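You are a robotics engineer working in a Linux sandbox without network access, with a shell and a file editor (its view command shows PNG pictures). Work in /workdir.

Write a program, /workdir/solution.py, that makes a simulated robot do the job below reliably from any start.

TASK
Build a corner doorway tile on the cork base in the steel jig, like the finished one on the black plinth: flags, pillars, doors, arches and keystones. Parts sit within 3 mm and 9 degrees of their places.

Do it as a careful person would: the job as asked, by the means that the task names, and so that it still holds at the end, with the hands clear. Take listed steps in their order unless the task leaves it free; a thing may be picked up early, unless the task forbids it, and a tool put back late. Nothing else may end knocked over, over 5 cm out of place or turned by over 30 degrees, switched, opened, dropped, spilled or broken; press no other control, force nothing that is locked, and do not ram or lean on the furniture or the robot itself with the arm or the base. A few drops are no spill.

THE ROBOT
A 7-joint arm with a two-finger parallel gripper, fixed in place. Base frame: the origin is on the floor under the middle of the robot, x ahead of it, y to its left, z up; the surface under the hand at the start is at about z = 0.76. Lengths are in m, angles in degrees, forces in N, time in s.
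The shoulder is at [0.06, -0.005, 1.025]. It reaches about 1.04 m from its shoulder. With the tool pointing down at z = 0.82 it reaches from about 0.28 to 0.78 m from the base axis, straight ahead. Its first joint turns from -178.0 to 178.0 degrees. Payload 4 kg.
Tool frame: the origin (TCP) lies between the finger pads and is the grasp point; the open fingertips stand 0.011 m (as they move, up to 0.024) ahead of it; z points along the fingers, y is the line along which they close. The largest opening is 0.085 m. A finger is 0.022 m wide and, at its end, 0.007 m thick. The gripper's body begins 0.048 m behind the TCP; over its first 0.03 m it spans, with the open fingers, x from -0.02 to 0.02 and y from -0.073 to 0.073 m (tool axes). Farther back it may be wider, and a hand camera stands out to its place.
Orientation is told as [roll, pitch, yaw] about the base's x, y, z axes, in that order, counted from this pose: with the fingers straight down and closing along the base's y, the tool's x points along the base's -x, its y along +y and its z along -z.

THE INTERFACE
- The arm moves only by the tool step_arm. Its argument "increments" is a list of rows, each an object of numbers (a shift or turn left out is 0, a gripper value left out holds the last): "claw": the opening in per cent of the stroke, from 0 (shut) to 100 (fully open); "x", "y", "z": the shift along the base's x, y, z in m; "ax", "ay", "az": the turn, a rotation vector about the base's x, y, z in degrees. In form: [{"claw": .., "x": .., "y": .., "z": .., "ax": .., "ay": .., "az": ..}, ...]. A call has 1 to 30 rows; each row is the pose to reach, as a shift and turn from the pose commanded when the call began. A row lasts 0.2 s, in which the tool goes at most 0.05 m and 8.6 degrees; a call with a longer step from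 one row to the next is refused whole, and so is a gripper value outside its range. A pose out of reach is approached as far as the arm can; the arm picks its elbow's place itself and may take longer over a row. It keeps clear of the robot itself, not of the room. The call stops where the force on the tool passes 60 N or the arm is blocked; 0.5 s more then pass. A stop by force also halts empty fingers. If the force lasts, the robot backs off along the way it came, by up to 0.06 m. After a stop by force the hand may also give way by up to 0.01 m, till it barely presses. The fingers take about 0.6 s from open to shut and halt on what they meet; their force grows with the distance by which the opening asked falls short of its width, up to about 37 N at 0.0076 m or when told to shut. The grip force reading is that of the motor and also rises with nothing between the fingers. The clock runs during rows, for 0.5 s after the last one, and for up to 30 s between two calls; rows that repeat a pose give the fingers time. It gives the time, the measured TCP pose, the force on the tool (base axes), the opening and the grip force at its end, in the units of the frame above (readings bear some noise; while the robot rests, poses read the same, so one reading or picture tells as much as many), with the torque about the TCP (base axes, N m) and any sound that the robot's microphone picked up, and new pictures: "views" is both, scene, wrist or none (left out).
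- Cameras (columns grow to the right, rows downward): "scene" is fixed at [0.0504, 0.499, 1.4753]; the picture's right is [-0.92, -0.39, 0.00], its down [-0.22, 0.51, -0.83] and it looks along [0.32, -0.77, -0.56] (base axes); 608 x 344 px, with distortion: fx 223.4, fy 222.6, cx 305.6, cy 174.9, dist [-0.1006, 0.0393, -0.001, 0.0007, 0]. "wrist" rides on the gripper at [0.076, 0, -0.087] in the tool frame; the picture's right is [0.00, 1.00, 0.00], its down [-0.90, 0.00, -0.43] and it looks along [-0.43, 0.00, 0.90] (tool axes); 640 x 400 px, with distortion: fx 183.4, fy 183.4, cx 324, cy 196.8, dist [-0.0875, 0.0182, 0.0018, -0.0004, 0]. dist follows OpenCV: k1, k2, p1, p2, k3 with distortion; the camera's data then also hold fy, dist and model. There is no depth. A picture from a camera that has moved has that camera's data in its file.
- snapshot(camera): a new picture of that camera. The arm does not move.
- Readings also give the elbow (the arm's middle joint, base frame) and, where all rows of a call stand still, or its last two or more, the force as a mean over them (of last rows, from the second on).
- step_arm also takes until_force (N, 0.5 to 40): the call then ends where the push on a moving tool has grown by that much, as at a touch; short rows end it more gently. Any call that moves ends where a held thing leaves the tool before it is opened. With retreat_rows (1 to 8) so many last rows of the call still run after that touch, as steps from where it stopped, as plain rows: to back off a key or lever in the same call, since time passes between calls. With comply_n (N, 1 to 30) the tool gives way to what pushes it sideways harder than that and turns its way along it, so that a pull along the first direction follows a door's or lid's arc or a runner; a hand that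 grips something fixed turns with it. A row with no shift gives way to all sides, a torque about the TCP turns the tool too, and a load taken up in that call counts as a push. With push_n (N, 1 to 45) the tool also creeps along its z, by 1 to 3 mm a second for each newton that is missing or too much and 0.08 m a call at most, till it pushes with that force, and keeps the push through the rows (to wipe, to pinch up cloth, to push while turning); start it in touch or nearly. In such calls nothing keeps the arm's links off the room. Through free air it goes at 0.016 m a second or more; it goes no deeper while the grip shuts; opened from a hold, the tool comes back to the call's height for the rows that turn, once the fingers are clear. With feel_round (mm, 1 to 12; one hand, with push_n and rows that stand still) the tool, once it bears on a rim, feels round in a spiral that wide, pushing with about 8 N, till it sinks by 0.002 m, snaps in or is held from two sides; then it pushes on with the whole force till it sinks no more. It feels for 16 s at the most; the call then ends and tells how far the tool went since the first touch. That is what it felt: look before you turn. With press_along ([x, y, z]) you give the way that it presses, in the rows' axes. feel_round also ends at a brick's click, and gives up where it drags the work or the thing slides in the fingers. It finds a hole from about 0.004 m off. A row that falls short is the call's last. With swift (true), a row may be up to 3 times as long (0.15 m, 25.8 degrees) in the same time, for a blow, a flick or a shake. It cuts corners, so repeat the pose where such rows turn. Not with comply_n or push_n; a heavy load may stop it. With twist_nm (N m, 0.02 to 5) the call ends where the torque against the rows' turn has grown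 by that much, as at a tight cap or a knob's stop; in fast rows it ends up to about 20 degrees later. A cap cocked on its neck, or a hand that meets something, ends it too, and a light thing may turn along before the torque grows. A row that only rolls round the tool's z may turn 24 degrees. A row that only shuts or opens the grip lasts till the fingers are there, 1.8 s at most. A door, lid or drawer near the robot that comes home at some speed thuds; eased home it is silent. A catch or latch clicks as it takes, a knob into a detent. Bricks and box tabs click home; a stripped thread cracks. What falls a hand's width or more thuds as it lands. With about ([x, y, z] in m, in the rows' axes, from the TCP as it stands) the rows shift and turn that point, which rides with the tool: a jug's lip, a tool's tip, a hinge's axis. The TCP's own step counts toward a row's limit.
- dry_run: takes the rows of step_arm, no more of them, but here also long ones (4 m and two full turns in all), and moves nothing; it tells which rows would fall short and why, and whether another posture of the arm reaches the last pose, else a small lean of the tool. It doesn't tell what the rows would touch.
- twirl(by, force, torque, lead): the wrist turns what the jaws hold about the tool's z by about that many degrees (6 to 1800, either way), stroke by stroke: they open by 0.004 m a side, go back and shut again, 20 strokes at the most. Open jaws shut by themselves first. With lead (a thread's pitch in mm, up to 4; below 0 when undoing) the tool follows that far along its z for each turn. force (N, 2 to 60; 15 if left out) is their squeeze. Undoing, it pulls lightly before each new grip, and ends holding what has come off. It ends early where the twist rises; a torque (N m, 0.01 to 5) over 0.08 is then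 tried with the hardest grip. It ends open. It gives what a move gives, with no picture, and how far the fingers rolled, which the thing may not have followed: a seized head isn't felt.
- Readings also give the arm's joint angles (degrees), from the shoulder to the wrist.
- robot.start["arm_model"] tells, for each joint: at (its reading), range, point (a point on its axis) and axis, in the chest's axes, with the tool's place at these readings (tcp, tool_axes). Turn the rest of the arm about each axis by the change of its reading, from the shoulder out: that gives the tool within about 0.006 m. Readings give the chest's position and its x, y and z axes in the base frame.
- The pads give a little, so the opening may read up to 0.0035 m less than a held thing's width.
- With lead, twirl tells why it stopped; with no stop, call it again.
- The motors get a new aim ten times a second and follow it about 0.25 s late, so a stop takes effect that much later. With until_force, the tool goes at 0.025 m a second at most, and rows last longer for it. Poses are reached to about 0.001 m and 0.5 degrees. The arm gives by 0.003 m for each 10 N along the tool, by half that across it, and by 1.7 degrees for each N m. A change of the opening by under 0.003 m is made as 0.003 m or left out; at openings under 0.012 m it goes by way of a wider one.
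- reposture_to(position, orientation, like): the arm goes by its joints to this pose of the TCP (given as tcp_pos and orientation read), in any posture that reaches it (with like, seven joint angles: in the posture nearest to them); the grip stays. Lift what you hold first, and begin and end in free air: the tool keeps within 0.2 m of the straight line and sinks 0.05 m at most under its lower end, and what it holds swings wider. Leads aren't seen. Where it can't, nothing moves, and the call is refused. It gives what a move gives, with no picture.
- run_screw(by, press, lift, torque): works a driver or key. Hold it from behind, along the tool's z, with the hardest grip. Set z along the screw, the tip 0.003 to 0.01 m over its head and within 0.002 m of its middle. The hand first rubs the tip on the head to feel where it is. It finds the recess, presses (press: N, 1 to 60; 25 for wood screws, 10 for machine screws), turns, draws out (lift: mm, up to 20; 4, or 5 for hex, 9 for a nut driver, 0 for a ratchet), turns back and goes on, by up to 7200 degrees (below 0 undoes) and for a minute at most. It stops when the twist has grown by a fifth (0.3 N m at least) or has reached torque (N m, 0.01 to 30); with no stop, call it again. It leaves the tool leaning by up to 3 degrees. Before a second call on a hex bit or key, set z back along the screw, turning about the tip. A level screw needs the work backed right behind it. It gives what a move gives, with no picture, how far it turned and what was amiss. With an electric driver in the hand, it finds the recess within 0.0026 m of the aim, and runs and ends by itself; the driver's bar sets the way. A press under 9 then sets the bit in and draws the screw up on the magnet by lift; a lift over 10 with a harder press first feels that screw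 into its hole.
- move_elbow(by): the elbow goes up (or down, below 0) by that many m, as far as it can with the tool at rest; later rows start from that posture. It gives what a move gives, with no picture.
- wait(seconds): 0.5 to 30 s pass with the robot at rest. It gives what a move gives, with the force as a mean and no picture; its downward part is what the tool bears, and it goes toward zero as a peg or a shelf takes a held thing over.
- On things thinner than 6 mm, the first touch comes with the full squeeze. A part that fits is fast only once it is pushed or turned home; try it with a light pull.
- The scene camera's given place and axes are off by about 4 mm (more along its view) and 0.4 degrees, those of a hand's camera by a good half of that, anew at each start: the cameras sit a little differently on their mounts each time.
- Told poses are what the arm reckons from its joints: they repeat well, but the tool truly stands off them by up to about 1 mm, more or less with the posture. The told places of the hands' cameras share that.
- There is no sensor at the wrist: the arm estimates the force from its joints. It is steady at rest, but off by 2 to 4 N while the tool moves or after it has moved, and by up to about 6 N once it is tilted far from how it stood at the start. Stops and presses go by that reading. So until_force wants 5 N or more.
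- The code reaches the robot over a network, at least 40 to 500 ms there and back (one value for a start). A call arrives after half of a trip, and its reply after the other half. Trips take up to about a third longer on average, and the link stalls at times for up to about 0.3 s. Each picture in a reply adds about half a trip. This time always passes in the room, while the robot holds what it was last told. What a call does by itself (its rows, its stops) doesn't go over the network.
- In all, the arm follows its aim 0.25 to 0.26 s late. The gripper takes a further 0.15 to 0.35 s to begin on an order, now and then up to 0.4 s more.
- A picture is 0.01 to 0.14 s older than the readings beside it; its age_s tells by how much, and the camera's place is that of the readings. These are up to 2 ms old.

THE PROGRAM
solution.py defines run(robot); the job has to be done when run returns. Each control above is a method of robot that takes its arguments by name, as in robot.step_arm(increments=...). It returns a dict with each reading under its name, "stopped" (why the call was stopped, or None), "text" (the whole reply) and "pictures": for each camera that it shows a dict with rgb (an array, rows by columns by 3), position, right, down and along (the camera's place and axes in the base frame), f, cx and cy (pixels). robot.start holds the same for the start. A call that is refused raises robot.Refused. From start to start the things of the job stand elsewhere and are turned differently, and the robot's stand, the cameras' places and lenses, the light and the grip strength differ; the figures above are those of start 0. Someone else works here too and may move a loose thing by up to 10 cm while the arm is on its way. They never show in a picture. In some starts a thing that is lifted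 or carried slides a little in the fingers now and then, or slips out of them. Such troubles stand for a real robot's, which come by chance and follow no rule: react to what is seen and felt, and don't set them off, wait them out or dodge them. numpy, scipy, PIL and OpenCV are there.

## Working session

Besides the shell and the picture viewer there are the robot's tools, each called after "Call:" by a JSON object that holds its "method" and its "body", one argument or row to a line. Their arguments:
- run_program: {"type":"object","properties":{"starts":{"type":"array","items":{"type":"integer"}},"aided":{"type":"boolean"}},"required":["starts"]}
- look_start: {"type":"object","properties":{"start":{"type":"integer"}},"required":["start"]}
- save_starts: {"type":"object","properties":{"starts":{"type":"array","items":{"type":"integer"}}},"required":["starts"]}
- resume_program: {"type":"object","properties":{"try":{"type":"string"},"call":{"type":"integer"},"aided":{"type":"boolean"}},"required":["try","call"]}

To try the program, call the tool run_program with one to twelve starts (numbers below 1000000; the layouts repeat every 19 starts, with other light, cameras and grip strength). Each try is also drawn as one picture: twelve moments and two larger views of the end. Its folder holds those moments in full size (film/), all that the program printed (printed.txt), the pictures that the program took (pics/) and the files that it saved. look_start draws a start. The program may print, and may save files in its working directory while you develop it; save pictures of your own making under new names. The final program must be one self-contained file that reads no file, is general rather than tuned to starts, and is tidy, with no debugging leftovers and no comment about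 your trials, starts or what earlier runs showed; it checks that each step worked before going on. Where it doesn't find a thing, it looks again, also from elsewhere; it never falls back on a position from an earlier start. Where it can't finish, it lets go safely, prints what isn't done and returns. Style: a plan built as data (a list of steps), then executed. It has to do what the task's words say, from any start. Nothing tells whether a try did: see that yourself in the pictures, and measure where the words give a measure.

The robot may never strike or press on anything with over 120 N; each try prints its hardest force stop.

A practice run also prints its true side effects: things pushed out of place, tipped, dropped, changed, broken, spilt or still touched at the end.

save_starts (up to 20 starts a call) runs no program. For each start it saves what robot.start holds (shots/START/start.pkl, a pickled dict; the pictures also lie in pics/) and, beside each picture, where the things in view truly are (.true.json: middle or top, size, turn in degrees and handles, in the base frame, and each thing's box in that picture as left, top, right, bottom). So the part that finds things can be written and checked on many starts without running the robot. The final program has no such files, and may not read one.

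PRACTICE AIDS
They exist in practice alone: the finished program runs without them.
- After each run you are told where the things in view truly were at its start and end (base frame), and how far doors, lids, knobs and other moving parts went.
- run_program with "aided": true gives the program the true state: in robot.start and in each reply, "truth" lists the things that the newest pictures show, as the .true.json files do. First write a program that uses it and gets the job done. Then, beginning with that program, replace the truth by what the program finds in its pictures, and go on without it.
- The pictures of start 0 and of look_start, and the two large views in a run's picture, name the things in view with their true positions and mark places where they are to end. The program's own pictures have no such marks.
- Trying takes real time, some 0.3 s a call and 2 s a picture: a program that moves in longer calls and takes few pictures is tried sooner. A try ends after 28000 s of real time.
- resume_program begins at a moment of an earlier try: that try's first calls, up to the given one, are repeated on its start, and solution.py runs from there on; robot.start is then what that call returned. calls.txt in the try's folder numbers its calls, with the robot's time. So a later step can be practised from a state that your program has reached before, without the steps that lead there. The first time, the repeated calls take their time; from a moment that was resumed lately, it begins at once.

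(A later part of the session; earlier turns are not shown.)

```bash
cd /workdir; cat src/a_geometry.py src/b_shapes.py src/e_arm.py
```

```text
"""Build a corner doorway tile on the cork base in the steel jig.

The hand camera finds the jig and the parts by fitting drawn models of them to its pictures. PLAN lists the parts
in the order in which they go in. Each is looked at closely, taken, measured in the fingers, lowered onto its seat
by touch, and then checked by sight. After any surprise the bench is looked over anew; a part that has fallen is
stood upright again before it is seated.

Lengths are in mm, angles in degrees and forces in N; poses are in the robot's base frame unless said otherwise.
"""
import base64
import bz2
import functools
import itertools
import math
from collections import Counter, namedtuple

import cv2
import numpy as np
from scipy import ndimage
from scipy.spatial import ConvexHull, cKDTree
from scipy.spatial.transform import Rotation

TABLE = 760.0
SHOULDER = np.array([60.0, 0.0, 1025.0])
X, Y, UP = np.eye(3)
FLAT = np.array([1.0, 1.0, 0.0])


# ---------------------------------------------------------------- geometry

def turn(vector):
    return Rotation.from_rotvec(vector, degrees=True).as_matrix()


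def rz(angle):
    c, s = math.cos(math.radians(angle)), math.sin(math.radians(angle))
    return np.array([[c, -s, 0], [s, c, 0], [0, 0, 1.0]])


def ry(angle):
    c, s = math.cos(math.radians(angle)), math.sin(math.radians(angle))
    return np.array([[c, 0, s], [0, 1.0, 0], [-s, 0, c]])


def turn_between(a, b):
    return Rotation.from_matrix(b @ a.T).as_rotvec(degrees=True)


def length(v):
    return float(np.linalg.norm(v))


def unit(v):
    return v / length(v)


def heading(v):
    return math.degrees(math.atan2(v[1], v[0]))


def angle_between(a, b):
    return math.degrees(math.atan2(length(np.cross(a, b)), a @ b))


def at_height(p, z):
    return np.array([p[0], p[1], z], float)


def aligning(a, b):
    """The shortest turn that takes the direction a to b."""
    axis = np.cross(a, b)
    if length(axis) < 1e-6:
        axis = np.cross(a, np.eye(3)[np.argmin(np.abs(a))])
    return turn(unit(axis) * angle_between(a, b))


class Pose(namedtuple('Pose', 'p R')):
    def __matmul__(self, other):
        return Pose(self.p + self.R @ other.p, self.R @ other.R)

    def inverse(self):
        return Pose(-self.R.T @ self.p, self.R.T)

    def apply(self, points):
        return points @ self.R.T + self.p

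    def shifted(self, by):
        return Pose(self.p + by, self.R)

    def twisted(self, twist, about):
        """Shifted by twist[:3] and turned by twist[3:] (radians) about a point."""
        R = Rotation.from_rotvec(twist[3:]).as_matrix()
        return Pose(about + twist[:3] + R @ (self.p - about), R @ self.R)


def level_pose(x, y, z, yaw):
    return Pose(np.array([x, y, z], float), rz(yaw))


# ---------------------------------------------------------------- the things
# Colours are (brightness, warmth), both counted in the brightness of the mat.

MAT, STONE, OCHRE, CREAM = (1.0, 0.0), (1.9, 0.27), (1.6, 1.3), (2.3, 0.65)
STEEL, BLACK, CORK, BEECH, OAK = (2.4, 0.37), (0.5, 0.1), (1.65, 1.15), (1.5, 0.93), (0.75, 0.17)


def box(x, y, z, colour=STONE):
    return np.array(list(itertools.product(x, y, z)), float), colour


def prism(outline, half_depth, colour=STONE):
    return np.array([(x, y, z) for x, z in outline for y in (-half_depth, half_depth)], float), colour


def slab(x, y):
    """A stretch of a flag, whose outer edges and corners are rounded."""
    rings = ((17.3, 0), (18.3, 1.2), (18.3, 6.4), (17.3, 7.6))
    whole = [rz(a) @ (half, side * (half - 3.5), z) for half, z in rings for a in (0, 90, 180, 270) for side in (-1, 1)]
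    return np.unique(np.clip(whole, *zip(x, y, (0, 9))).round(3), axis=0), STONE


def peg(x, y, foot, top, colour=CREAM):
    rings = ((3.1, foot), (3.1, top - 3), (2.2, top))
    return np.array([(x + a * r, y + b * r, z) for r, z in rings for a in (-1, 1) for b in (-1, 1)]), colour


def stud(x, y, foot, top):
    return np.array([(x, y, z) + rz(a) @ X * 2.9 for a in range(0, 360, 45) for z in (foot, top)]), STEEL


def around(*pieces):
    return [(corners @ rz(a).T, colour) for corners, colour in pieces for a in (0, 90, 180, 270)]


PIECES = {
    'plain flag': [slab((-19, 19), (-19, 19))],
    'holed flag': [slab((-19, -12.8), (-19, 19)), slab((-6.2, 19), (-19, 19)),
                   slab((-12.8, -6.2), (-19, 6.2)), slab((-12.8, -6.2), (12.8, 19))],
    'pillar': [box((-9.2, 5.6), (-5.6, 9.2), (0, 75.2)), box((5.6, 9.2), (4.2, 9.2), (0, 75.2)),
               box((-9.2, -4.2), (-9.2, -5.6), (0, 75.2)), box((4.2, 9.2), (-9.2, -4.2), (0, 75.2))],
    'jamb': [box((-5.6, 9.2), (-9.2, 9.2), (0, 47.2)), box((-9.2, -5.6), (4.2, 9.2), (0, 47.2)),
             box((-9.2, -5.6), (-9.2, -4.2), (0, 47.2)), peg(0, 0, 47.2, 55.6)],
    'door': [box((-21.8, 21.8), (-2.8, 2.8), (0, 46.6), OAK),
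             prism([(-19, 46.6), (19, 46.6), (13, 54.7), (5, 58.9), (-5, 58.9), (-13, 54.7)], 2.8, OAK)],
    'arch': [prism([(-26.5, 1.5), (-14.3, 12.3), (-17, 26.8), (-26.5, 26.8)], 9.2),
             prism([(-1.7, 12.3), (11.5, 0), (29.5, 0), (29.5, 26.8), (1, 26.8)], 9.2),
             box((-14.5, -1.5), (-9.2, 9.2), (12.3, 16)), box((-30, -26.5), (-2.9, 2.9), (0, 26.8))],
    'keystone': [prism([(-5.7, 0), (5.7, 0), (8.4, 15.9), (-8.4, 15.9)], 10.2, OCHRE)],
    'holder': [box((-30, 30), (-17.3, 17.3), (0, 18.8), BEECH), box((-30, 30), (24.7, 43), (0, 18.8), BEECH),
               box((-30, 30), (-43, -24.7), (0, 18.8), BEECH), box((-29, 29), (-25, 25), (0, 5), BLACK)],
    'jig': [box((-59.9, 59.9), (-59.9, 59.9), (0, 6.4), STEEL), box((-38, 38), (-38, 38), (6.4, 12), CORK),
            *around(box((38, 49.8), (-13.8, 13.8), (6.4, 9.6), BLACK), stud(45, 0, 9.6, 10.9)),
            peg(-28.5, 28.5, 12, 33), peg(28.5, 28.5, 12, 33), peg(-28.5, -28.5, 12, 33), peg(19, -19, 12, 16.6)],
}
FLAGS = ('plain flag', 'holed flag')
# the heights at which a part may come to rest: the table, the jig's plate, the cork and the flags
FLOORS = (0, 6.4, 12, 21)


class Shape:
    """A solid made of convex pieces, with its stones' pattern where it has one."""

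    def __init__(self, kind):
        self.pieces, sides, planes, colours, side_of = [], {}, [], [], []
        for corners, colour in PIECES[kind]:
            own = np.unique(ConvexHull(corners).equations.round(4) + 0.0, axis=0)
            self.pieces.append((corners, slice(len(planes), len(planes) + len(own))))
            for plane in own:
                planes.append(plane)
                colours.append(colour)
                side_of.append(sides.setdefault((colour, *plane[:3].round()), len(sides)))
        self.planes, self.colours, self.side_of = np.array(planes), np.float32(colours), np.array(side_of)
        self.corners = np.vstack([corners for corners, _ in self.pieces])
        self.low, self.high = self.corners.min(0), self.corners.max(0)
        self.centre = (self.low + self.high) / 2
        self.radius = np.linalg.norm(self.corners - self.centre, axis=1).max()
        self.pattern, self.rests = None, [UP]
        if kind not in ('jig', 'holder'):
            counts = np.round(self.high - self.low).astype(int) + 1
            self.pitch = (self.high - self.low) / (counts - 1)
            grid = self.low + self.pitch * np.moveaxis(np.indices(counts), 0, -1)
            inside = self.outside_by(grid) < 0.5
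            self.shell = inside & ~ndimage.binary_erosion(inside)
            self.skin = grid[self.shell]
            self.balance = grid[inside].mean(0)
            self.rests += [up for up in self.steady_faces() if angle_between(up, UP) > 5]

    def steady_faces(self):
        """The directions that point up in each of the ways that the solid can lie."""
        for plane in np.unique(ConvexHull(self.corners).equations.round(3) + 0.0, axis=0):
            up = -unit(plane[:3])
            corners = (self.corners - self.balance) @ aligning(up, UP).T
            low = corners[:, 2].min()
            foot = ConvexHull(corners[corners[:, 2] < low + 0.2, :2])
            if foot.equations[:, 2].max() < 0.11 * low:
                yield up

    def outside_by(self, points):
        beyond = points @ self.planes[:, :3].T + self.planes[:, 3]
        return np.min([beyond[..., own].max(-1) for _, own in self.pieces], axis=0)

    def paint(self, colours):
        """Spread one colour for each point of the skin over a grid of half the pitch."""
        volume = np.zeros(self.shell.shape + (2,), np.float32)
        volume[self.shell] = colours
        volume = volume[tuple(ndimage.distance_transform_edt(~self.shell, return_distances=False, return_indices=True))]
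        self.pattern = ndimage.zoom(volume, [(2 * n - 1) / n for n in self.shell.shape] + [1], order=1)

    def colour_at(self, points, faces):
        if self.pattern is None:
            return self.colours[faces]
        cells = np.clip(np.rint(2 * (points - self.low) / self.pitch).astype(int), 0, np.array(self.pattern.shape[:3]) - 1)
        return self.pattern[tuple(cells.T)]


SHAPES = {kind: Shape(kind) for kind in PIECES}


class Body:
    def __init__(self, kind, pose):
        self.kind, self.shape, self.pose = kind, SHAPES[kind], pose

    @property
    def centre(self):
        return self.pose.apply(self.shape.centre)

    @property
    def corners(self):
        return self.pose.apply(self.shape.corners)

    @property
    def tilt(self):
        return angle_between(self.pose.R[:, 2], UP)

    @property
    def glow(self):
        """How much warm light falls on its sides from below: the holder throws that on a door that stands in it."""
        return 3.6 if self.kind == 'door' and abs(self.pose.p[2] - TABLE - 5) < 1 and self.tilt < 5 else 0.0

    def at(self, pose):
        return Body(self.kind, pose)


def lying(kind, R, place):
    """A body of this attitude on the table, its middle over a place."""
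    shape = SHAPES[kind]
    return Body(kind, Pose(at_height(place[:2] - (R @ shape.centre)[:2], TABLE - (shape.corners @ R[2]).min()), R))


def tip_ahead(opening):
    """How far the fingertips stand ahead of the TCP."""
    return math.sqrt(57.15 ** 2 - (opening / 2 - 5) ** 2) - 33.1


def hand_boxes(opening):
    """The hand as boxes in the tool's frame: fingers, linkage and palm, then body, socket, camera and wrist."""
    h, t = opening / 2, tip_ahead(opening)
    finger = [((-11, 11), (h, h + 7.5), (t - 20, t)), ((-12, 12), (h, h + 14), (t - 38, t - 20)),
              ((-19, 19), (min(h, 8), h + 32), (t - 62, t - 38))]
    rest = [((-20, 20), (-73, 73), (-95, t - 62)), ((-38, 38), (-46, 46), (-160, -78)), ((-60, -38), (-16, 16), (-120, -78)),
            ((38, 106), (-23, 23), (-135, -76)), ((-48, 100), (-48, 48), (-310, -150))]
    return finger + [(x, (-y[1], -y[0]), z) for x, y, z in finger] + rest


def box_points(spans, pitch):
    """Points all over the faces of a box."""
    axes = [np.linspace(a, b, 2 + int((b - a) / pitch)) for a, b in spans]
    grid = np.stack(np.meshgrid(*axes, indexing='ij'), -1)
    shell = np.ones(grid.shape[:3], bool)
    shell[1:-1, 1:-1, 1:-1] = False
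    return grid[shell]


# ---------------------------------------------------------------- the arm

DOWN = np.diag([-1.0, 1.0, -1.0])
UPPER_ARM, FOREARM, WRIST = 420.8, 314.3, 309.5


class Surprise(Exception):
    """Things are not as they were believed to be."""


class Stuck(Exception):
    """There is no way to go on."""


def facing(yaw):
    """Fingers down, the camera's side towards a heading."""
    return rz(yaw + 180) @ DOWN


def posture(pose):
    """The joint angles for a tool pose with the elbow straight up."""
    w = pose.p - WRIST * pose.R[:, 2] - SHOULDER
    q4 = math.acos(np.clip((w @ w - UPPER_ARM ** 2 - FOREARM ** 2) / (2 * UPPER_ARM * FOREARM), -1, 1))
    q2 = math.atan2(math.hypot(w[0], w[1]), w[2]) - math.atan2(FOREARM * math.sin(q4), UPPER_ARM + FOREARM * math.cos(q4))
    q1, q2, q4 = heading(w), math.degrees(q2), math.degrees(q4)
    m = ry(-q2 - q4) @ rz(-q1) @ pose.R @ rz(180)
    return np.array([q1, q2, 0, q4, -heading(m[:, 2]), math.degrees(math.acos(np.clip(m[2, 2], -1, 1))), -heading([-m[2, 0], m[2, 1]])])


def blend(start, goal, share, place):
    """A pose at a place, turned part of the way from start to goal without passing the last joint's stop."""
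    lean = turn_between(np.eye(3), aligning(start.R[:, 2], goal.R[:, 2]))
    pose = Pose(place, turn(share * lean) @ start.R)
    roll = (1 - share) * posture(start)[6] + share * posture(goal)[6]
    return Pose(place, pose.R @ rz(posture(pose)[6] - roll))


def strain(*poses):
    """How awkward poses are for the arm; infinite if one is out of reach."""
    total = 0.0
    for q in map(posture, poses):
        if not (14 < q[3] < 138 and abs(q[4]) < 95 and 22 < q[5] < 112 and abs(q[6]) < 166):
            return math.inf
        total += (max(0, 45 - q[3]) / 30) ** 2 + (max(0, 45 - q[5]) / 20) ** 2 + (q[4] / 100) ** 4 + (q[6] / 160) ** 4
    return total / len(poses)


def within_reach(pose):
    """The pose, brought nearer or farther if it has to be."""
    outward = unit((pose.p - SHOULDER) * FLAT)
    nearby = (pose.shifted(shift * outward) for shift in sorted(range(-400, 300, 10), key=abs))
    return next((other for other in nearby if strain(other) < math.inf), pose)


def between(start, goal, pace):
    """Poses along the straight line to goal."""
    for count in itertools.count(max(1, math.ceil(length(goal.p - start.p) / pace))):
        poses = [blend(start, goal, s, start.p + (goal.p - start.p) * s) for s in np.linspace(0, 1, count + 1)]
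        if all(length(turn_between(a.R, b.R)) <= 8 for a, b in zip(poses, poses[1:])) or count > 80:
            return poses[1:]


class Arm:
    def __init__(self, robot):
        self.robot, self.camera = robot, Camera()
        told = told_pose(robot.start['pictures']['wrist']) @ Camera.mount.inverse()
        self.reading_offset = told.p - 1000 * np.array(robot.start['tcp_pos'])
        self.note(robot.start)

    def note(self, reply):
        R = Rotation.from_euler('xyz', reply['orientation'], degrees=True).as_matrix() @ DOWN
        self.pose = Pose(1000 * np.array(reply['tcp_pos']) + self.reading_offset, R)
        self.opening, self.joints, self.force = 1000 * reply['grip_width'], reply['joint angles'], reply['ft_force']
        return reply['stopped']

    def move(self, *stops, pace=40, opening=None, guard=None):
        """Go through poses. With a guard, stop where the push has grown by that force, and tell if it did."""
        way = [self.pose]
        for stop in stops:
            way += between(way[-1], stop, pace)
        for first in range(1, len(way), 30):
            leg = way[first:first + 30]
            changes = [np.r_[(pose.p - self.pose.p) / 1000, turn_between(self.pose.R, pose.R)] for pose in leg]
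            rows = [dict(zip(('x', 'y', 'z', 'ax', 'ay', 'az'), change.tolist())) for change in changes]
            if opening is not None:
                rows[0]['claw'] = min(100.0, opening / 0.85)
            stopped = self.note(self.robot.step_arm(increments=rows, **({'until_force': guard} if guard else {})))
            if stopped and guard and 'force' in stopped:
                return True
            if stopped or length(leg[-1].p - self.pose.p) > 15 or length(turn_between(self.pose.R, leg[-1].R)) > 6:
                raise Surprise(stopped or 'the arm fell short')
        return False

    def settle(self, pose):
        """Go gently to a pose, and correct what the arm falls short by."""
        for _ in range(4):
            if self.move(pose, pace=5, guard=9):
                raise Surprise('the hand met something')
            if length((pose.p - self.pose.p)[:2]) < 0.4:
                break

    def rise(self, by):
        self.move(self.pose.shifted(by * UP), pace=20)

    def feel_in(self, width):
        self.note(self.robot.step_arm(increments=[{}, {}], push_n=8, feel_round=width, press_along=[0, 0, -1]))
        self.rise(2)

    def grip(self, opening):
        self.note(self.robot.step_arm(increments=[{'claw': min(100.0, opening / 0.85)}]))

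    def reposture(self, pose):
        angles = Rotation.from_matrix(pose.R @ DOWN).as_euler('xyz', degrees=True)
        self.note(self.robot.reposture_to(position=(pose.p / 1000).tolist(), orientation=angles.tolist(), like=posture(pose).tolist()))

    def look(self):
        picture = Picture(self.robot.snapshot(camera='wrist')['pictures']['wrist'], self.camera, self.opening)
        self.pose = picture.tool
        return picture

    def over(self, point, yaw, height):
        """The pose that holds the camera over a point with the TCP at a height."""
        return within_reach(Pose(at_height(point - facing(yaw) @ self.camera.mount.p, height), facing(yaw)))
```

```bash
cd /workdir; cat src/f_grasps.py src/g_bench.py
```

```text
# ---------------------------------------------------------------- grasps and ways

class Grasp(namedtuple('Grasp', 'tool width slack')):
    """The tool's pose in a part's frame, the part's width there, and the room left beside each pad."""

    @property
    def opening(self):
        return min(84.0, self.width + 2 * self.slack)


@functools.lru_cache(maxsize=None)
def hand_points(opening):
    return np.vstack([box_points(spans, 3 if spans[2][1] > -15 else 8) for spans in hand_boxes(opening)])


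def way_in(tool):
    """The steepest way down on which the open jaws pass either side of a part."""
    return unit(tool.R[2, 1] * tool.R[:, 1] - UP)


class Terrain:
    """The heights that the hand has to stay above."""

    def __init__(self, chart, bodies, margin, leeway=0):
        self.chart = chart
        self.heights = ndimage.maximum_filter(chart.heights(bodies, leeway), 1 + 2 * round(margin / chart.CELL))

    def gap(self, points):
        return (points[:, 2] - self.heights[self.chart.cells(points)]).min()

    def admits(self, tool, grasp):
        points = np.vstack([tool.apply(hand_points(round(opening))) for opening in (grasp.width, grasp.opening)])
        return all(self.gap(points - back * way_in(tool)) > 0.5 for back in (0, 10, 20, 35))

    def route(self, start, goal, radius):
        """A track that keeps over bare table and away from its edge."""
        chart, every = self.chart, 4
        heights = self.heights - TABLE
        lift = np.maximum(*(ndimage.maximum_filter(heights, round(2 * reach / chart.CELL))[::every, ::every] - free
                            for reach, free in ((radius, 0), (60, 50))))
        places = chart.places(*np.indices(heights.shape)[:, ::every, ::every])
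        edge = chart.CELL * ndimage.distance_transform_edt(chart.table)[::every, ::every]
        out = np.linalg.norm((places - SHOULDER)[..., :2], axis=-1)
        toll = 1 + 3 * (lift > 0) + lift / 8 + np.maximum(0, 90 - edge) / 10 + np.maximum(0, np.abs(out - 500) - 160) / 8
        here, there = (tuple(index // every for index in chart.cells(point)) for point in (start, goal))
        steps = list(itertools.product((-1, 0, 1), repeat=2))
        cost = np.full(toll.shape, np.inf)
        cost[there] = 0
        for _ in range(2 * len(toll)):
            padded = np.pad(cost, 1, constant_values=np.inf)
            options = [np.roll(padded, (-a, -b), (0, 1))[1:-1, 1:-1] + toll * math.hypot(a, b) for a, b in steps]
            cost = np.min(options, axis=0)
        track = [start]
        while here != there:
            a, b = min((step for step in steps if any(step)), key=lambda step: options[steps.index(step)][here])
            here = (here[0] + a, here[1] + b)
            track.append(places[here])
        track = ndimage.gaussian_filter1d(np.array(track), 1.5, axis=0, mode='nearest')
        return np.vstack([start, track[2:-2], goal])

    def passage(self, start, goal, track, points, margin):
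        """Poses 5 mm apart along a track, each high enough for the points that ride with the tool."""
        run = np.r_[0, np.cumsum(np.linalg.norm(np.diff(track[:, :2], axis=0), axis=1) + 1e-6)]
        swing = max(abs(posture(start)[6] - posture(goal)[6]), length(turn_between(start.R, goal.R)))
        shares = np.linspace(0, 1, 2 + int(max(run[-1] / 5, swing / 2.2)))
        xs, ys = (np.interp(shares * run[-1], run, track[:, k]) for k in (0, 1))
        zs = start.p[2] + (goal.p[2] - start.p[2]) * shares
        poses = [blend(start, goal, share, place) for share, place in zip(shares, np.c_[xs, ys, zs])]
        needed = zs + [margin - self.gap(pose.apply(points)) for pose in poses]
        apart = np.abs(np.subtract.outer(*[np.arange(len(poses))] * 2))
        lifts = np.maximum((needed - 6 * np.maximum(apart - 3, 0)).max(1) - zs, 0)
        return [pose.shifted(lift * UP) for pose, lift in zip(poses, lifts)]


def width_along(shape, axis):
    return float(np.ptp(shape.corners @ axis))


def alike(part):
    """The part, and the part turned about if it is then the same."""
    return [part, part.at(part.pose @ Pose(np.zeros(3), rz(180)))][:2 if part.kind in ('door', 'keystone') else 1]


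def tool_for(tips, R, opening):
    """The tool's pose with the fingertips at a point; where it leans, the lower corner of the pads stays about as high."""
    return Pose(tips + max(0, 11 * abs(R[2, 0]) - 1) * UP + 7 * R[:, 2] * FLAT - tip_ahead(opening) * R[:, 2], R)


def headroom(kind):
    """How high a part goes over the table and over things on it; one that slides down to the table must still clear them."""
    return (12, 12) if kind in FLAGS else (18, 18) if kind == 'keystone' else (18, 26)


def seating_grasps(step, seat, middle, terrain):
    """The ways to hold a part over its seat, with their costs: fingers down, or leant where the seat is far off."""
    lift, options = UP * (max(18, *headroom(step.kind)) - terrain.gap(seat.corners)), []

    def stretch(lean):
        elbow = posture((seat.pose @ tools[lean]).shifted(lift))[3]
        return max(0, 27 - elbow) / 10 + 9 * (elbow < 16) + abs(lean) / (4 if step.kind in FLAGS else 30)

    for yaw, half_turn in itertools.product(step.hand_yaws, (0, 180)):
        width = width_along(seat.shape, rz(yaw) @ Y)
        tools = {lean: tool_for(np.array(step.fingertips), facing(yaw + half_turn) @ ry(lean), width) for lean in range(-30, 31, 5)}
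        lean = min(tools, key=stretch)
        grasp = Grasp(tools[lean], width, 7)
        put = seat.pose @ grasp.tool
        cost = strain(put, put.shifted(lift)) + abs(lean) / 20 - put.R[:, 0] @ (middle - put.p) / 100
        if cost < math.inf:
            options.append((cost + 5 * (not terrain.admits(put.shifted(30 * UP), grasp)), grasp, posture(put)[6]))
    return options


def straight_to_seat(part, seating, terrain, slack, failed):
    """The best of the seating grasps that the arm can make where an upright part stands."""
    options = []
    for body, (cost, grasp, wrist) in itertools.product(alike(part), seating):
        grasp, take = grasp._replace(slack=slack), body.pose @ grasp.tool
        cost += strain(take, take.shifted(50 * UP)) + abs(posture(take)[6] - wrist) / 600
        if cost < math.inf and is_new(take, failed) and terrain.admits(take, grasp):
            options.append((cost, body, grasp))
    return min(options, key=lambda option: option[0])[1:] if options else None


def is_new(tool, failed):
    return all(length(tool.p - other.p) > 5 or length(turn_between(tool.R, other.R)) > 15 for other in failed)


@functools.lru_cache(maxsize=None)
def grip_patch(kind, index):
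    """Points midway between the jaws, one for each square millimetre on which both bear."""
    shape, axis = SHAPES[kind], np.eye(3)[index]
    along = shape.skin @ axis
    near, far = (shape.skin[side] * (1 - axis) for side in (along < along.min() + 0.6, along > along.max() - 0.6))
    return near[cKDTree(far).query(near)[0] < 0.8] + axis * shape.centre


@functools.lru_cache(maxsize=32)
def turning_grasps(kind, top, slack):
    """Ways to take a part that lies with a direction on top: like grasps with a side to come up, cheapest first."""
    shape, below, options = SHAPES[kind], -np.array(top), []
    for index, closing in enumerate(np.eye(3)):
        if abs(below @ closing) > 0.7:
            continue
        width, patch = width_along(shape, closing), grip_patch(kind, index)
        down = unit(below - closing * (below @ closing))
        across = np.cross(closing, down)
        for lean, sign in itertools.product(np.radians(range(-60, 61, 10)), (1, -1)):
            z = down * math.cos(lean) + across * math.sin(lean)
            R = np.column_stack([np.cross(sign * closing, z), sign * closing, z])
            floor = ((shape.corners - shape.centre) @ down).max() - 11 * abs(math.sin(lean))
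            tips = np.array([shape.centre + aside * across + (floor - above) * down
                             for aside in range(-36, 37, 3) for above in (1.2, 2.5, 4, 6, 8, 11, 15, 20, 26, 33, 41, 50)])
            x, depth = (np.subtract.outer(tips @ axis, patch @ axis) for axis in (R[:, 0], z))
            bears = (np.abs(x) < 11) & (depth > 0.5) & (depth < 30)
            area = bears.sum(1) + 1e-3
            lever = np.linalg.norm(bears @ patch / area[:, None] - shape.balance, axis=1)
            fine = (area > 8) & (tips @ z - (shape.corners @ z).min() < 48)
            places = tips - tip_ahead(width) * z
            for up in shape.rests:
                slants = np.array([angle_between(z, below), angle_between(z, -up)])
                room = places @ up + (hand_points(round(width)) @ (R.T @ up)).min() - (shape.corners @ up).min()
                cost = 5 * quarters(up) + 6 / np.sqrt(area) + lever / 40 + ((slants / 75) ** 2).sum() + 0.3 / np.maximum(room, 0.1)
                usable = [k for k in np.argsort(cost) if fine[k] and room[k] > 1]
                if usable and slants.max() < 73:
                    options.append((cost[usable[0]], [Grasp(Pose(places[k], R), width, slack) for k in usable[:40]], up))
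    return [option[1:] for option in sorted(options, key=lambda option: option[0])]


def quarters(up):
    """How many quarter turns a part with this side up is from upright."""
    return round(angle_between(up, UP) / 90)


def ways_to_take(part, terrain, slack, failed, most_strain=2):
    """The turning grasps that the arm can make where a part lies, each with its side to come up."""
    for grasps, up in turning_grasps(part.kind, tuple(part.pose.R[2].round(4)), slack):
        tools = [part.pose @ grasp.tool for grasp in grasps]
        if strain(tools[0], tools[0].shifted(60 * UP)) < most_strain:
            fitting = (grasp for grasp, tool in zip(grasps, tools) if is_new(tool, failed) and terrain.admits(tool, grasp))
            yield from ((grasp, up) for grasp in itertools.islice(fitting, 1))


def leads_on(part, seating, terrain):
    """Whether a part that lay so could go to its seat, or be turned a quarter nearer to upright."""
    if part.tilt < 0.1:
        return bool(straight_to_seat(part, seating, terrain, 7, []))
    nearer = itertools.takewhile(lambda way: quarters(way[1]) < quarters(part.pose.R[2]), ways_to_take(part, terrain, 7, []))
    return any(angle_between(grasp.tool.R[:, 2], -up) < 63 for grasp, up in nearer)


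def way_to_drag(part, terrain, reach=40):
    """Where to set the shut fingertips on a part, and which way to draw it so that it comes out into the open."""
    hand, (foot, top) = hand_points(0), np.sort(part.corners[:, 2])[[0, -1]]
    core = part.centre + (part.corners - part.centre) * [0.6, 0.6, 1]
    room = terrain.chart.CELL * ndimage.distance_transform_edt((terrain.heights < foot + 12) & terrain.chart.table)
    options = []
    for bearing, lean, roll, ahead in itertools.product(range(0, 360, 15), (0, 15, 30, 45), range(0, 360, 30), (0, 5)):
        way = rz(bearing) @ X
        R = turn(lean * np.cross(UP, way)) @ facing(bearing + roll)
        points, pull = hand @ R.T, reach * way
        tips = points[hand[:, 2] > hand[:, 2].max() - 0.1]
        tool = Pose(at_height(part.centre + ahead * way, top) - tips[tips[:, 2] < tips[:, 2].min() + 0.5].mean(0), R)
        if all(terrain.gap(tool.p + points + share * pull) > 3 and terrain.gap(core + share * pull) > -2 for share in (0, 0.3, 0.6, 1)):
            openness = min(room[terrain.chart.cells(part.centre + pull)], 60)
            options.append((strain(tool, tool.shifted(pull + 80 * UP)) + lean / 15 + ahead / 5 - openness / 10, tool, pull))
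    cost, tool, pull = min(options, key=lambda option: option[0], default=(math.inf, None, None))
    if cost == math.inf:
        raise Stuck(f'the {part.kind} lies where the fingers cannot get at it')
    return tool, pull


# ---------------------------------------------------------------- the plan, and what is known of the bench

# place and yaw: the seat, in the jig's frame. hand_yaws and fingertips: the grasp, in the part's frame.
# drop: how far above its seat the part may be let go (the last flag's neighbours stop the fingers).
Step = namedtuple('Step', 'name kind place yaw hand_yaws fingertips drop')
PLAN = [
    Step('inner flag', 'plain flag', (19, -19, 12), 0, (0, 90), (0, 0, 1.8), 1.8),
    Step('first jamb flag', 'holed flag', (19, 19, 12), -90, (0,), (-8, 0, 1.8), 1.8),
    Step('second jamb flag', 'holed flag', (-19, -19, 12), 90, (90,), (0, 8, 1.8), 1.8),
    Step('corner flag', 'holed flag', (-19, 19, 12), 0, (0,), (-8, 0, 4), 6.5),
    Step('corner pillar', 'pillar', (-28.5, 28.5, 21), 0, (0, 90), (0, 0, 37), 1.8),
    Step('first jamb', 'jamb', (28.5, 28.5, 21), 0, (0,), (0, 0, 11), 1.8),
    Step('second jamb', 'jamb', (-28.5, -28.5, 21), -90, (0,), (0, 0, 11), 1.8),
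    Step('first door', 'door', (0, 28.5, 21), 0, (0,), (0, 0, 36), 1.8),
    Step('second door', 'door', (-28.5, 0, 21), -90, (0,), (0, 0, 36), 1.8),
    Step('first arch', 'arch', (8, 28.5, 69), 0, (0,), (8, 0, 4), 1.8),
    Step('second arch', 'arch', (-28.5, -8, 69), -90, (0,), (8, 0, 4), 1.8),
    Step('first keystone', 'keystone', (0, 28.5, 85), 0, (0,), (0, 0, 4), 1.8),
    Step('second keystone', 'keystone', (-28.5, 0, 85), -90, (0,), (0, 0, 4), 1.8),
]
# where to press a part that has a peg off its middle, and how far to open the fingers round that peg
PRESSES = {'holed flag': (-9.5, 9.5, 11), 'arch': (17, 0, 0)}


def bears(step, other):
    """Whether the part of one step lies under that of another."""
    apart = np.subtract(other.place, step.place)
    return apart[2] > 0 and length(apart[:2]) < 40


def is_sure(found, discount=0.0):
    usual = {'door': 0.4, 'keystone': 0.66}.get(found.body.kind, 0.6 if found.body.tilt < 5 else 0.5)
    return found.quality > usual - discount


def is_steady(body):
    return any(angle_between(body.pose.R[2], up) < 0.1 for up in body.shape.rests)


def find_jig(picture):
    """The jig, up to quarter turns, anywhere in a picture from above; the fit counts as far as the mat shows round it."""
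    guesses = [lying('jig', rz(yaw), picture.pose.p) for yaw in range(0, 90, 10)]
    guess, _ = match(guesses, shifts_within(480, 4), [picture], [], 4.0)[0]
    found = refine(guess, [picture], [], ON_TABLE, (6, 5, 4, 3, 2, 2, 1), 2.0)
    crop = Crop(picture, found.body.centre, 100, 2.0, found.bodies)
    ring = grow(crop.behind.near > 0, 8) & ~grow(crop.behind.near > 0, 2) & crop.valid
    return found._replace(quality=found.quality * (crop.bare() & ring).sum() / (ring.sum() + 1))


class Bench:
    def __init__(self, jig):
        self.jig, self.loose, self.built, self.chart = jig, [], [], None

    def seat(self, step):
        return Body(step.kind, self.jig.pose @ level_pose(*step.place, step.yaw))

    def assembly(self, but=None):
        return [self.jig] + [self.seat(step) for step in self.built if step != but]

    def bodies(self, but=None):
        return self.assembly(but) + [body for body in self.loose if body is not but]

    def replace(self, body, *by):
        self.loose = [other for other in self.loose if other is not body] + list(by)

    def wanted(self):
        return Counter(step.kind for step in PLAN if step not in self.built)

    def missing(self):
        lacking = list(self.wanted() - Counter(body.kind for body in self.loose))
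        return lacking + ['holder'] * ('door' in lacking and not self.holders())

    def holders(self):
        return [body for body in self.loose if body.kind == 'holder']

    def refit_jig(self, views, held=(), freedom=LEVEL):
        crops = [Crop(view, self.jig.centre + 20 * UP, 100, 0.8, self.loose + list(held)) for view in views]
        found = fit(self.assembly(), crops, freedom, (2, 1, 0.5, 0, 0))
        if found.quality < 0.45:
            raise Surprise('the jig is not where it was')
        self.jig = found.body

    def misplacement(self, step, views):
        """The part as it is seen at a seat, and how far it is off in mm and in degrees; only a clear departure counts."""
        seat = self.seat(step)
        crops = [Crop(view, seat.centre, seat.shape.radius + 12, 0.8, self.bodies(but=step)) for view in views]
        still, moved = (fit([seat], crops, ANY_WAY, softnesses) for softnesses in ((), (1.5, 1, 1, 0.5, 0, 0)))
        found = moved if moved.quality > still.quality + 0.04 and (moved.body.centre - seat.centre)[2] > -2.5 else still
        return found, length(found.body.centre - seat.centre), length(turn_between(seat.pose.R, found.body.pose.R))

    def reconsider(self, body, views):
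        """Fit a loose body anew, against those poses and parts that look most like it, and as if propped on something."""
        others = self.bodies(but=body)
        found = refine(body, views, others, ON_TABLE if is_steady(body) else ANY_WAY)
        if views and body.kind not in ('door', 'holder') and found.quality > 0:
            kinds = [kind for kind in FLAGS if kind == body.kind or kind in self.wanted()] if body.kind in FLAGS else [body.kind]
            rivals = [rival for kind in kinds for rival in quarter_turned(found.body, kind)]
            rival = identify(rivals or [found.body], shifts_within(1, 1), views, others, ON_TABLE, 12 if body.kind == 'keystone' else 3)
            found = rival if merit(rival) > (1.01 if is_steady(body) else 0.98) * merit(found) else found
        propped = refine(found.body, views, others, ANY_WAY, (2, 1.5, 1, 1, 0.5, 0.5, 0, 0))
        return propped if propped.quality > max(0, found.quality) + 0.04 and (propped.body.centre - found.body.centre)[2] > 2 else found

    def is_seen(self, body, picture):
        """False if the picture is clearly better explained without the body."""
        if picture.shows(body.corners) < 0.9:
            return True
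        others = [other for other in self.bodies() if length(other.centre - body.centre) > 0.01]
        without, within = Crop(picture, body.centre, body.shape.radius + 8, 1.2, others).costs([body])
        return within < 1.1 * without + 20

    def review(self, pictures):
        """Keep only the loose things that new pictures bear out."""
        for body in list(self.loose):
            found = self.reconsider(body, nearest_views(pictures, body.centre))
            self.replace(body, *([found.body] if is_sure(found, 0.1) else []))

    def review_seats(self, views):
        """Strike off parts that have left their seats, from the top down, and count those that have come to sit in theirs."""
        for step in self.built[::-1]:
            if not any(bears(step, other) for other in self.built):
                found, off, askew = self.misplacement(step, views)
                if found.quality < 0 or (found.quality > 0.5 and (off > 4 or askew > 12)):
                    self.built.remove(step)
        for step in PLAN:
            ready = all(other in self.built for other in PLAN if bears(other, step))
            if ready and step not in self.built and step.kind in self.missing():
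                found, off, askew = self.misplacement(step, views)
                if is_sure(found, 0.15) and off < 2.2 and askew < 6:
                    self.built.append(step)
                else:
                    self.admit([found])
        surplus = Counter(body.kind for body in self.loose) - self.wanted() - Counter(['holder'])
        self.loose = [body for body in self.loose if body.kind not in surplus]

    def admit(self, finds, discount=0.0):
        """Take the finds that are sure and still wanted, the best first."""
        for found in sorted(finds, key=lambda found: -found.quality):
            if is_sure(found, discount) and found.body.kind in self.missing() and self.is_free(found.body.centre):
                self.loose.append(found.body)

    def is_free(self, place):
        return all(length((body.centre - place)[:2]) > 14 for body in self.loose)

    def upright_at(self, place, reach, fits, pictures):
        """The best fit of a missing thing that stands about a place, of those whose size fits."""
        guesses = [guess for kind in self.missing() if kind != 'door' and fits(plan_size(kind)) for guess in resting(kind, place, [UP])]
        return self.best_of(guesses, shifts_within(reach, 2), pictures)

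    def best_of(self, guesses, shifts, pictures, freedom=ON_TABLE):
        views = nearest_views(pictures, guesses[0].centre) if guesses else []
        return [identify(guesses, shifts, views, self.bodies(), freedom)] if views else []

    def find_doors(self, pictures):
        for holder, side in itertools.product(self.holders(), (-21, 21)):
            door = Body('door', holder.pose @ level_pose(0, side, 5, 0))
            if 'door' in self.missing() and self.is_free(door.centre):
                found = refine(door, nearest_views(pictures, door.centre), self.bodies(), ON_TABLE, (3, 2, 1, 1, 0.5, 0, 0))
                if is_sure(found, 0.15):
                    self.loose.append(found.body)

    def take_stock(self, pictures):
        """Find the parts as they are laid out, first those that stand alone; give back the finds that are in doubt."""
        self.chart.carve(pictures, self.bodies())
        finds = [found for blob in self.chart.blobs() if length(blob.centre - self.jig.centre) < 520
                 for found in self.upright_at(blob.centre, 14, lambda size: np.all(np.abs(blob.size - size - 10) < 20), pictures)]
        self.admit(finds)
        self.find_doors(pictures)
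        self.chart.carve(pictures, self.bodies())
        for blob in self.chart.blobs():
            for place in tiles(blob.places, 32):
                if blob.size[1] < 170 and length(place - self.jig.centre) < 450:
                    finds += self.upright_at(place, 22, lambda size: np.all(size < blob.size + 10), pictures)
        self.admit(finds)
        self.find_doors(pictures)
        return [found.body for found in sorted(finds, key=lambda found: -found.quality) if is_sure(found, 0.25)]

    def lying_at(self, place, pictures):
        """The best fits of missing things that rest about a place, on the table or on the jig, whichever side is up."""
        guesses = [guess for kind in self.missing() for guess in resting(kind, place, SHAPES[kind].rests)]
        floors = FLOORS if length((place - self.jig.centre)[:2]) < 70 else FLOORS[:1]
        return [found for floor in floors for found in self.best_of(guesses, shifts_within(24, 2, [floor]), pictures)]

    def tumbled_at(self, place, pictures):
        """The best fits of missing parts that lie on or against something about a place."""
        shifts = shifts_within(21, 3, range(-15, 16, 3))
        kinds = [kind for kind in self.missing() if kind != 'holder']
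        return [found for kind in kinds for found in self.best_of(tumbled(kind, place), shifts, pictures, ANY_WAY)]
```

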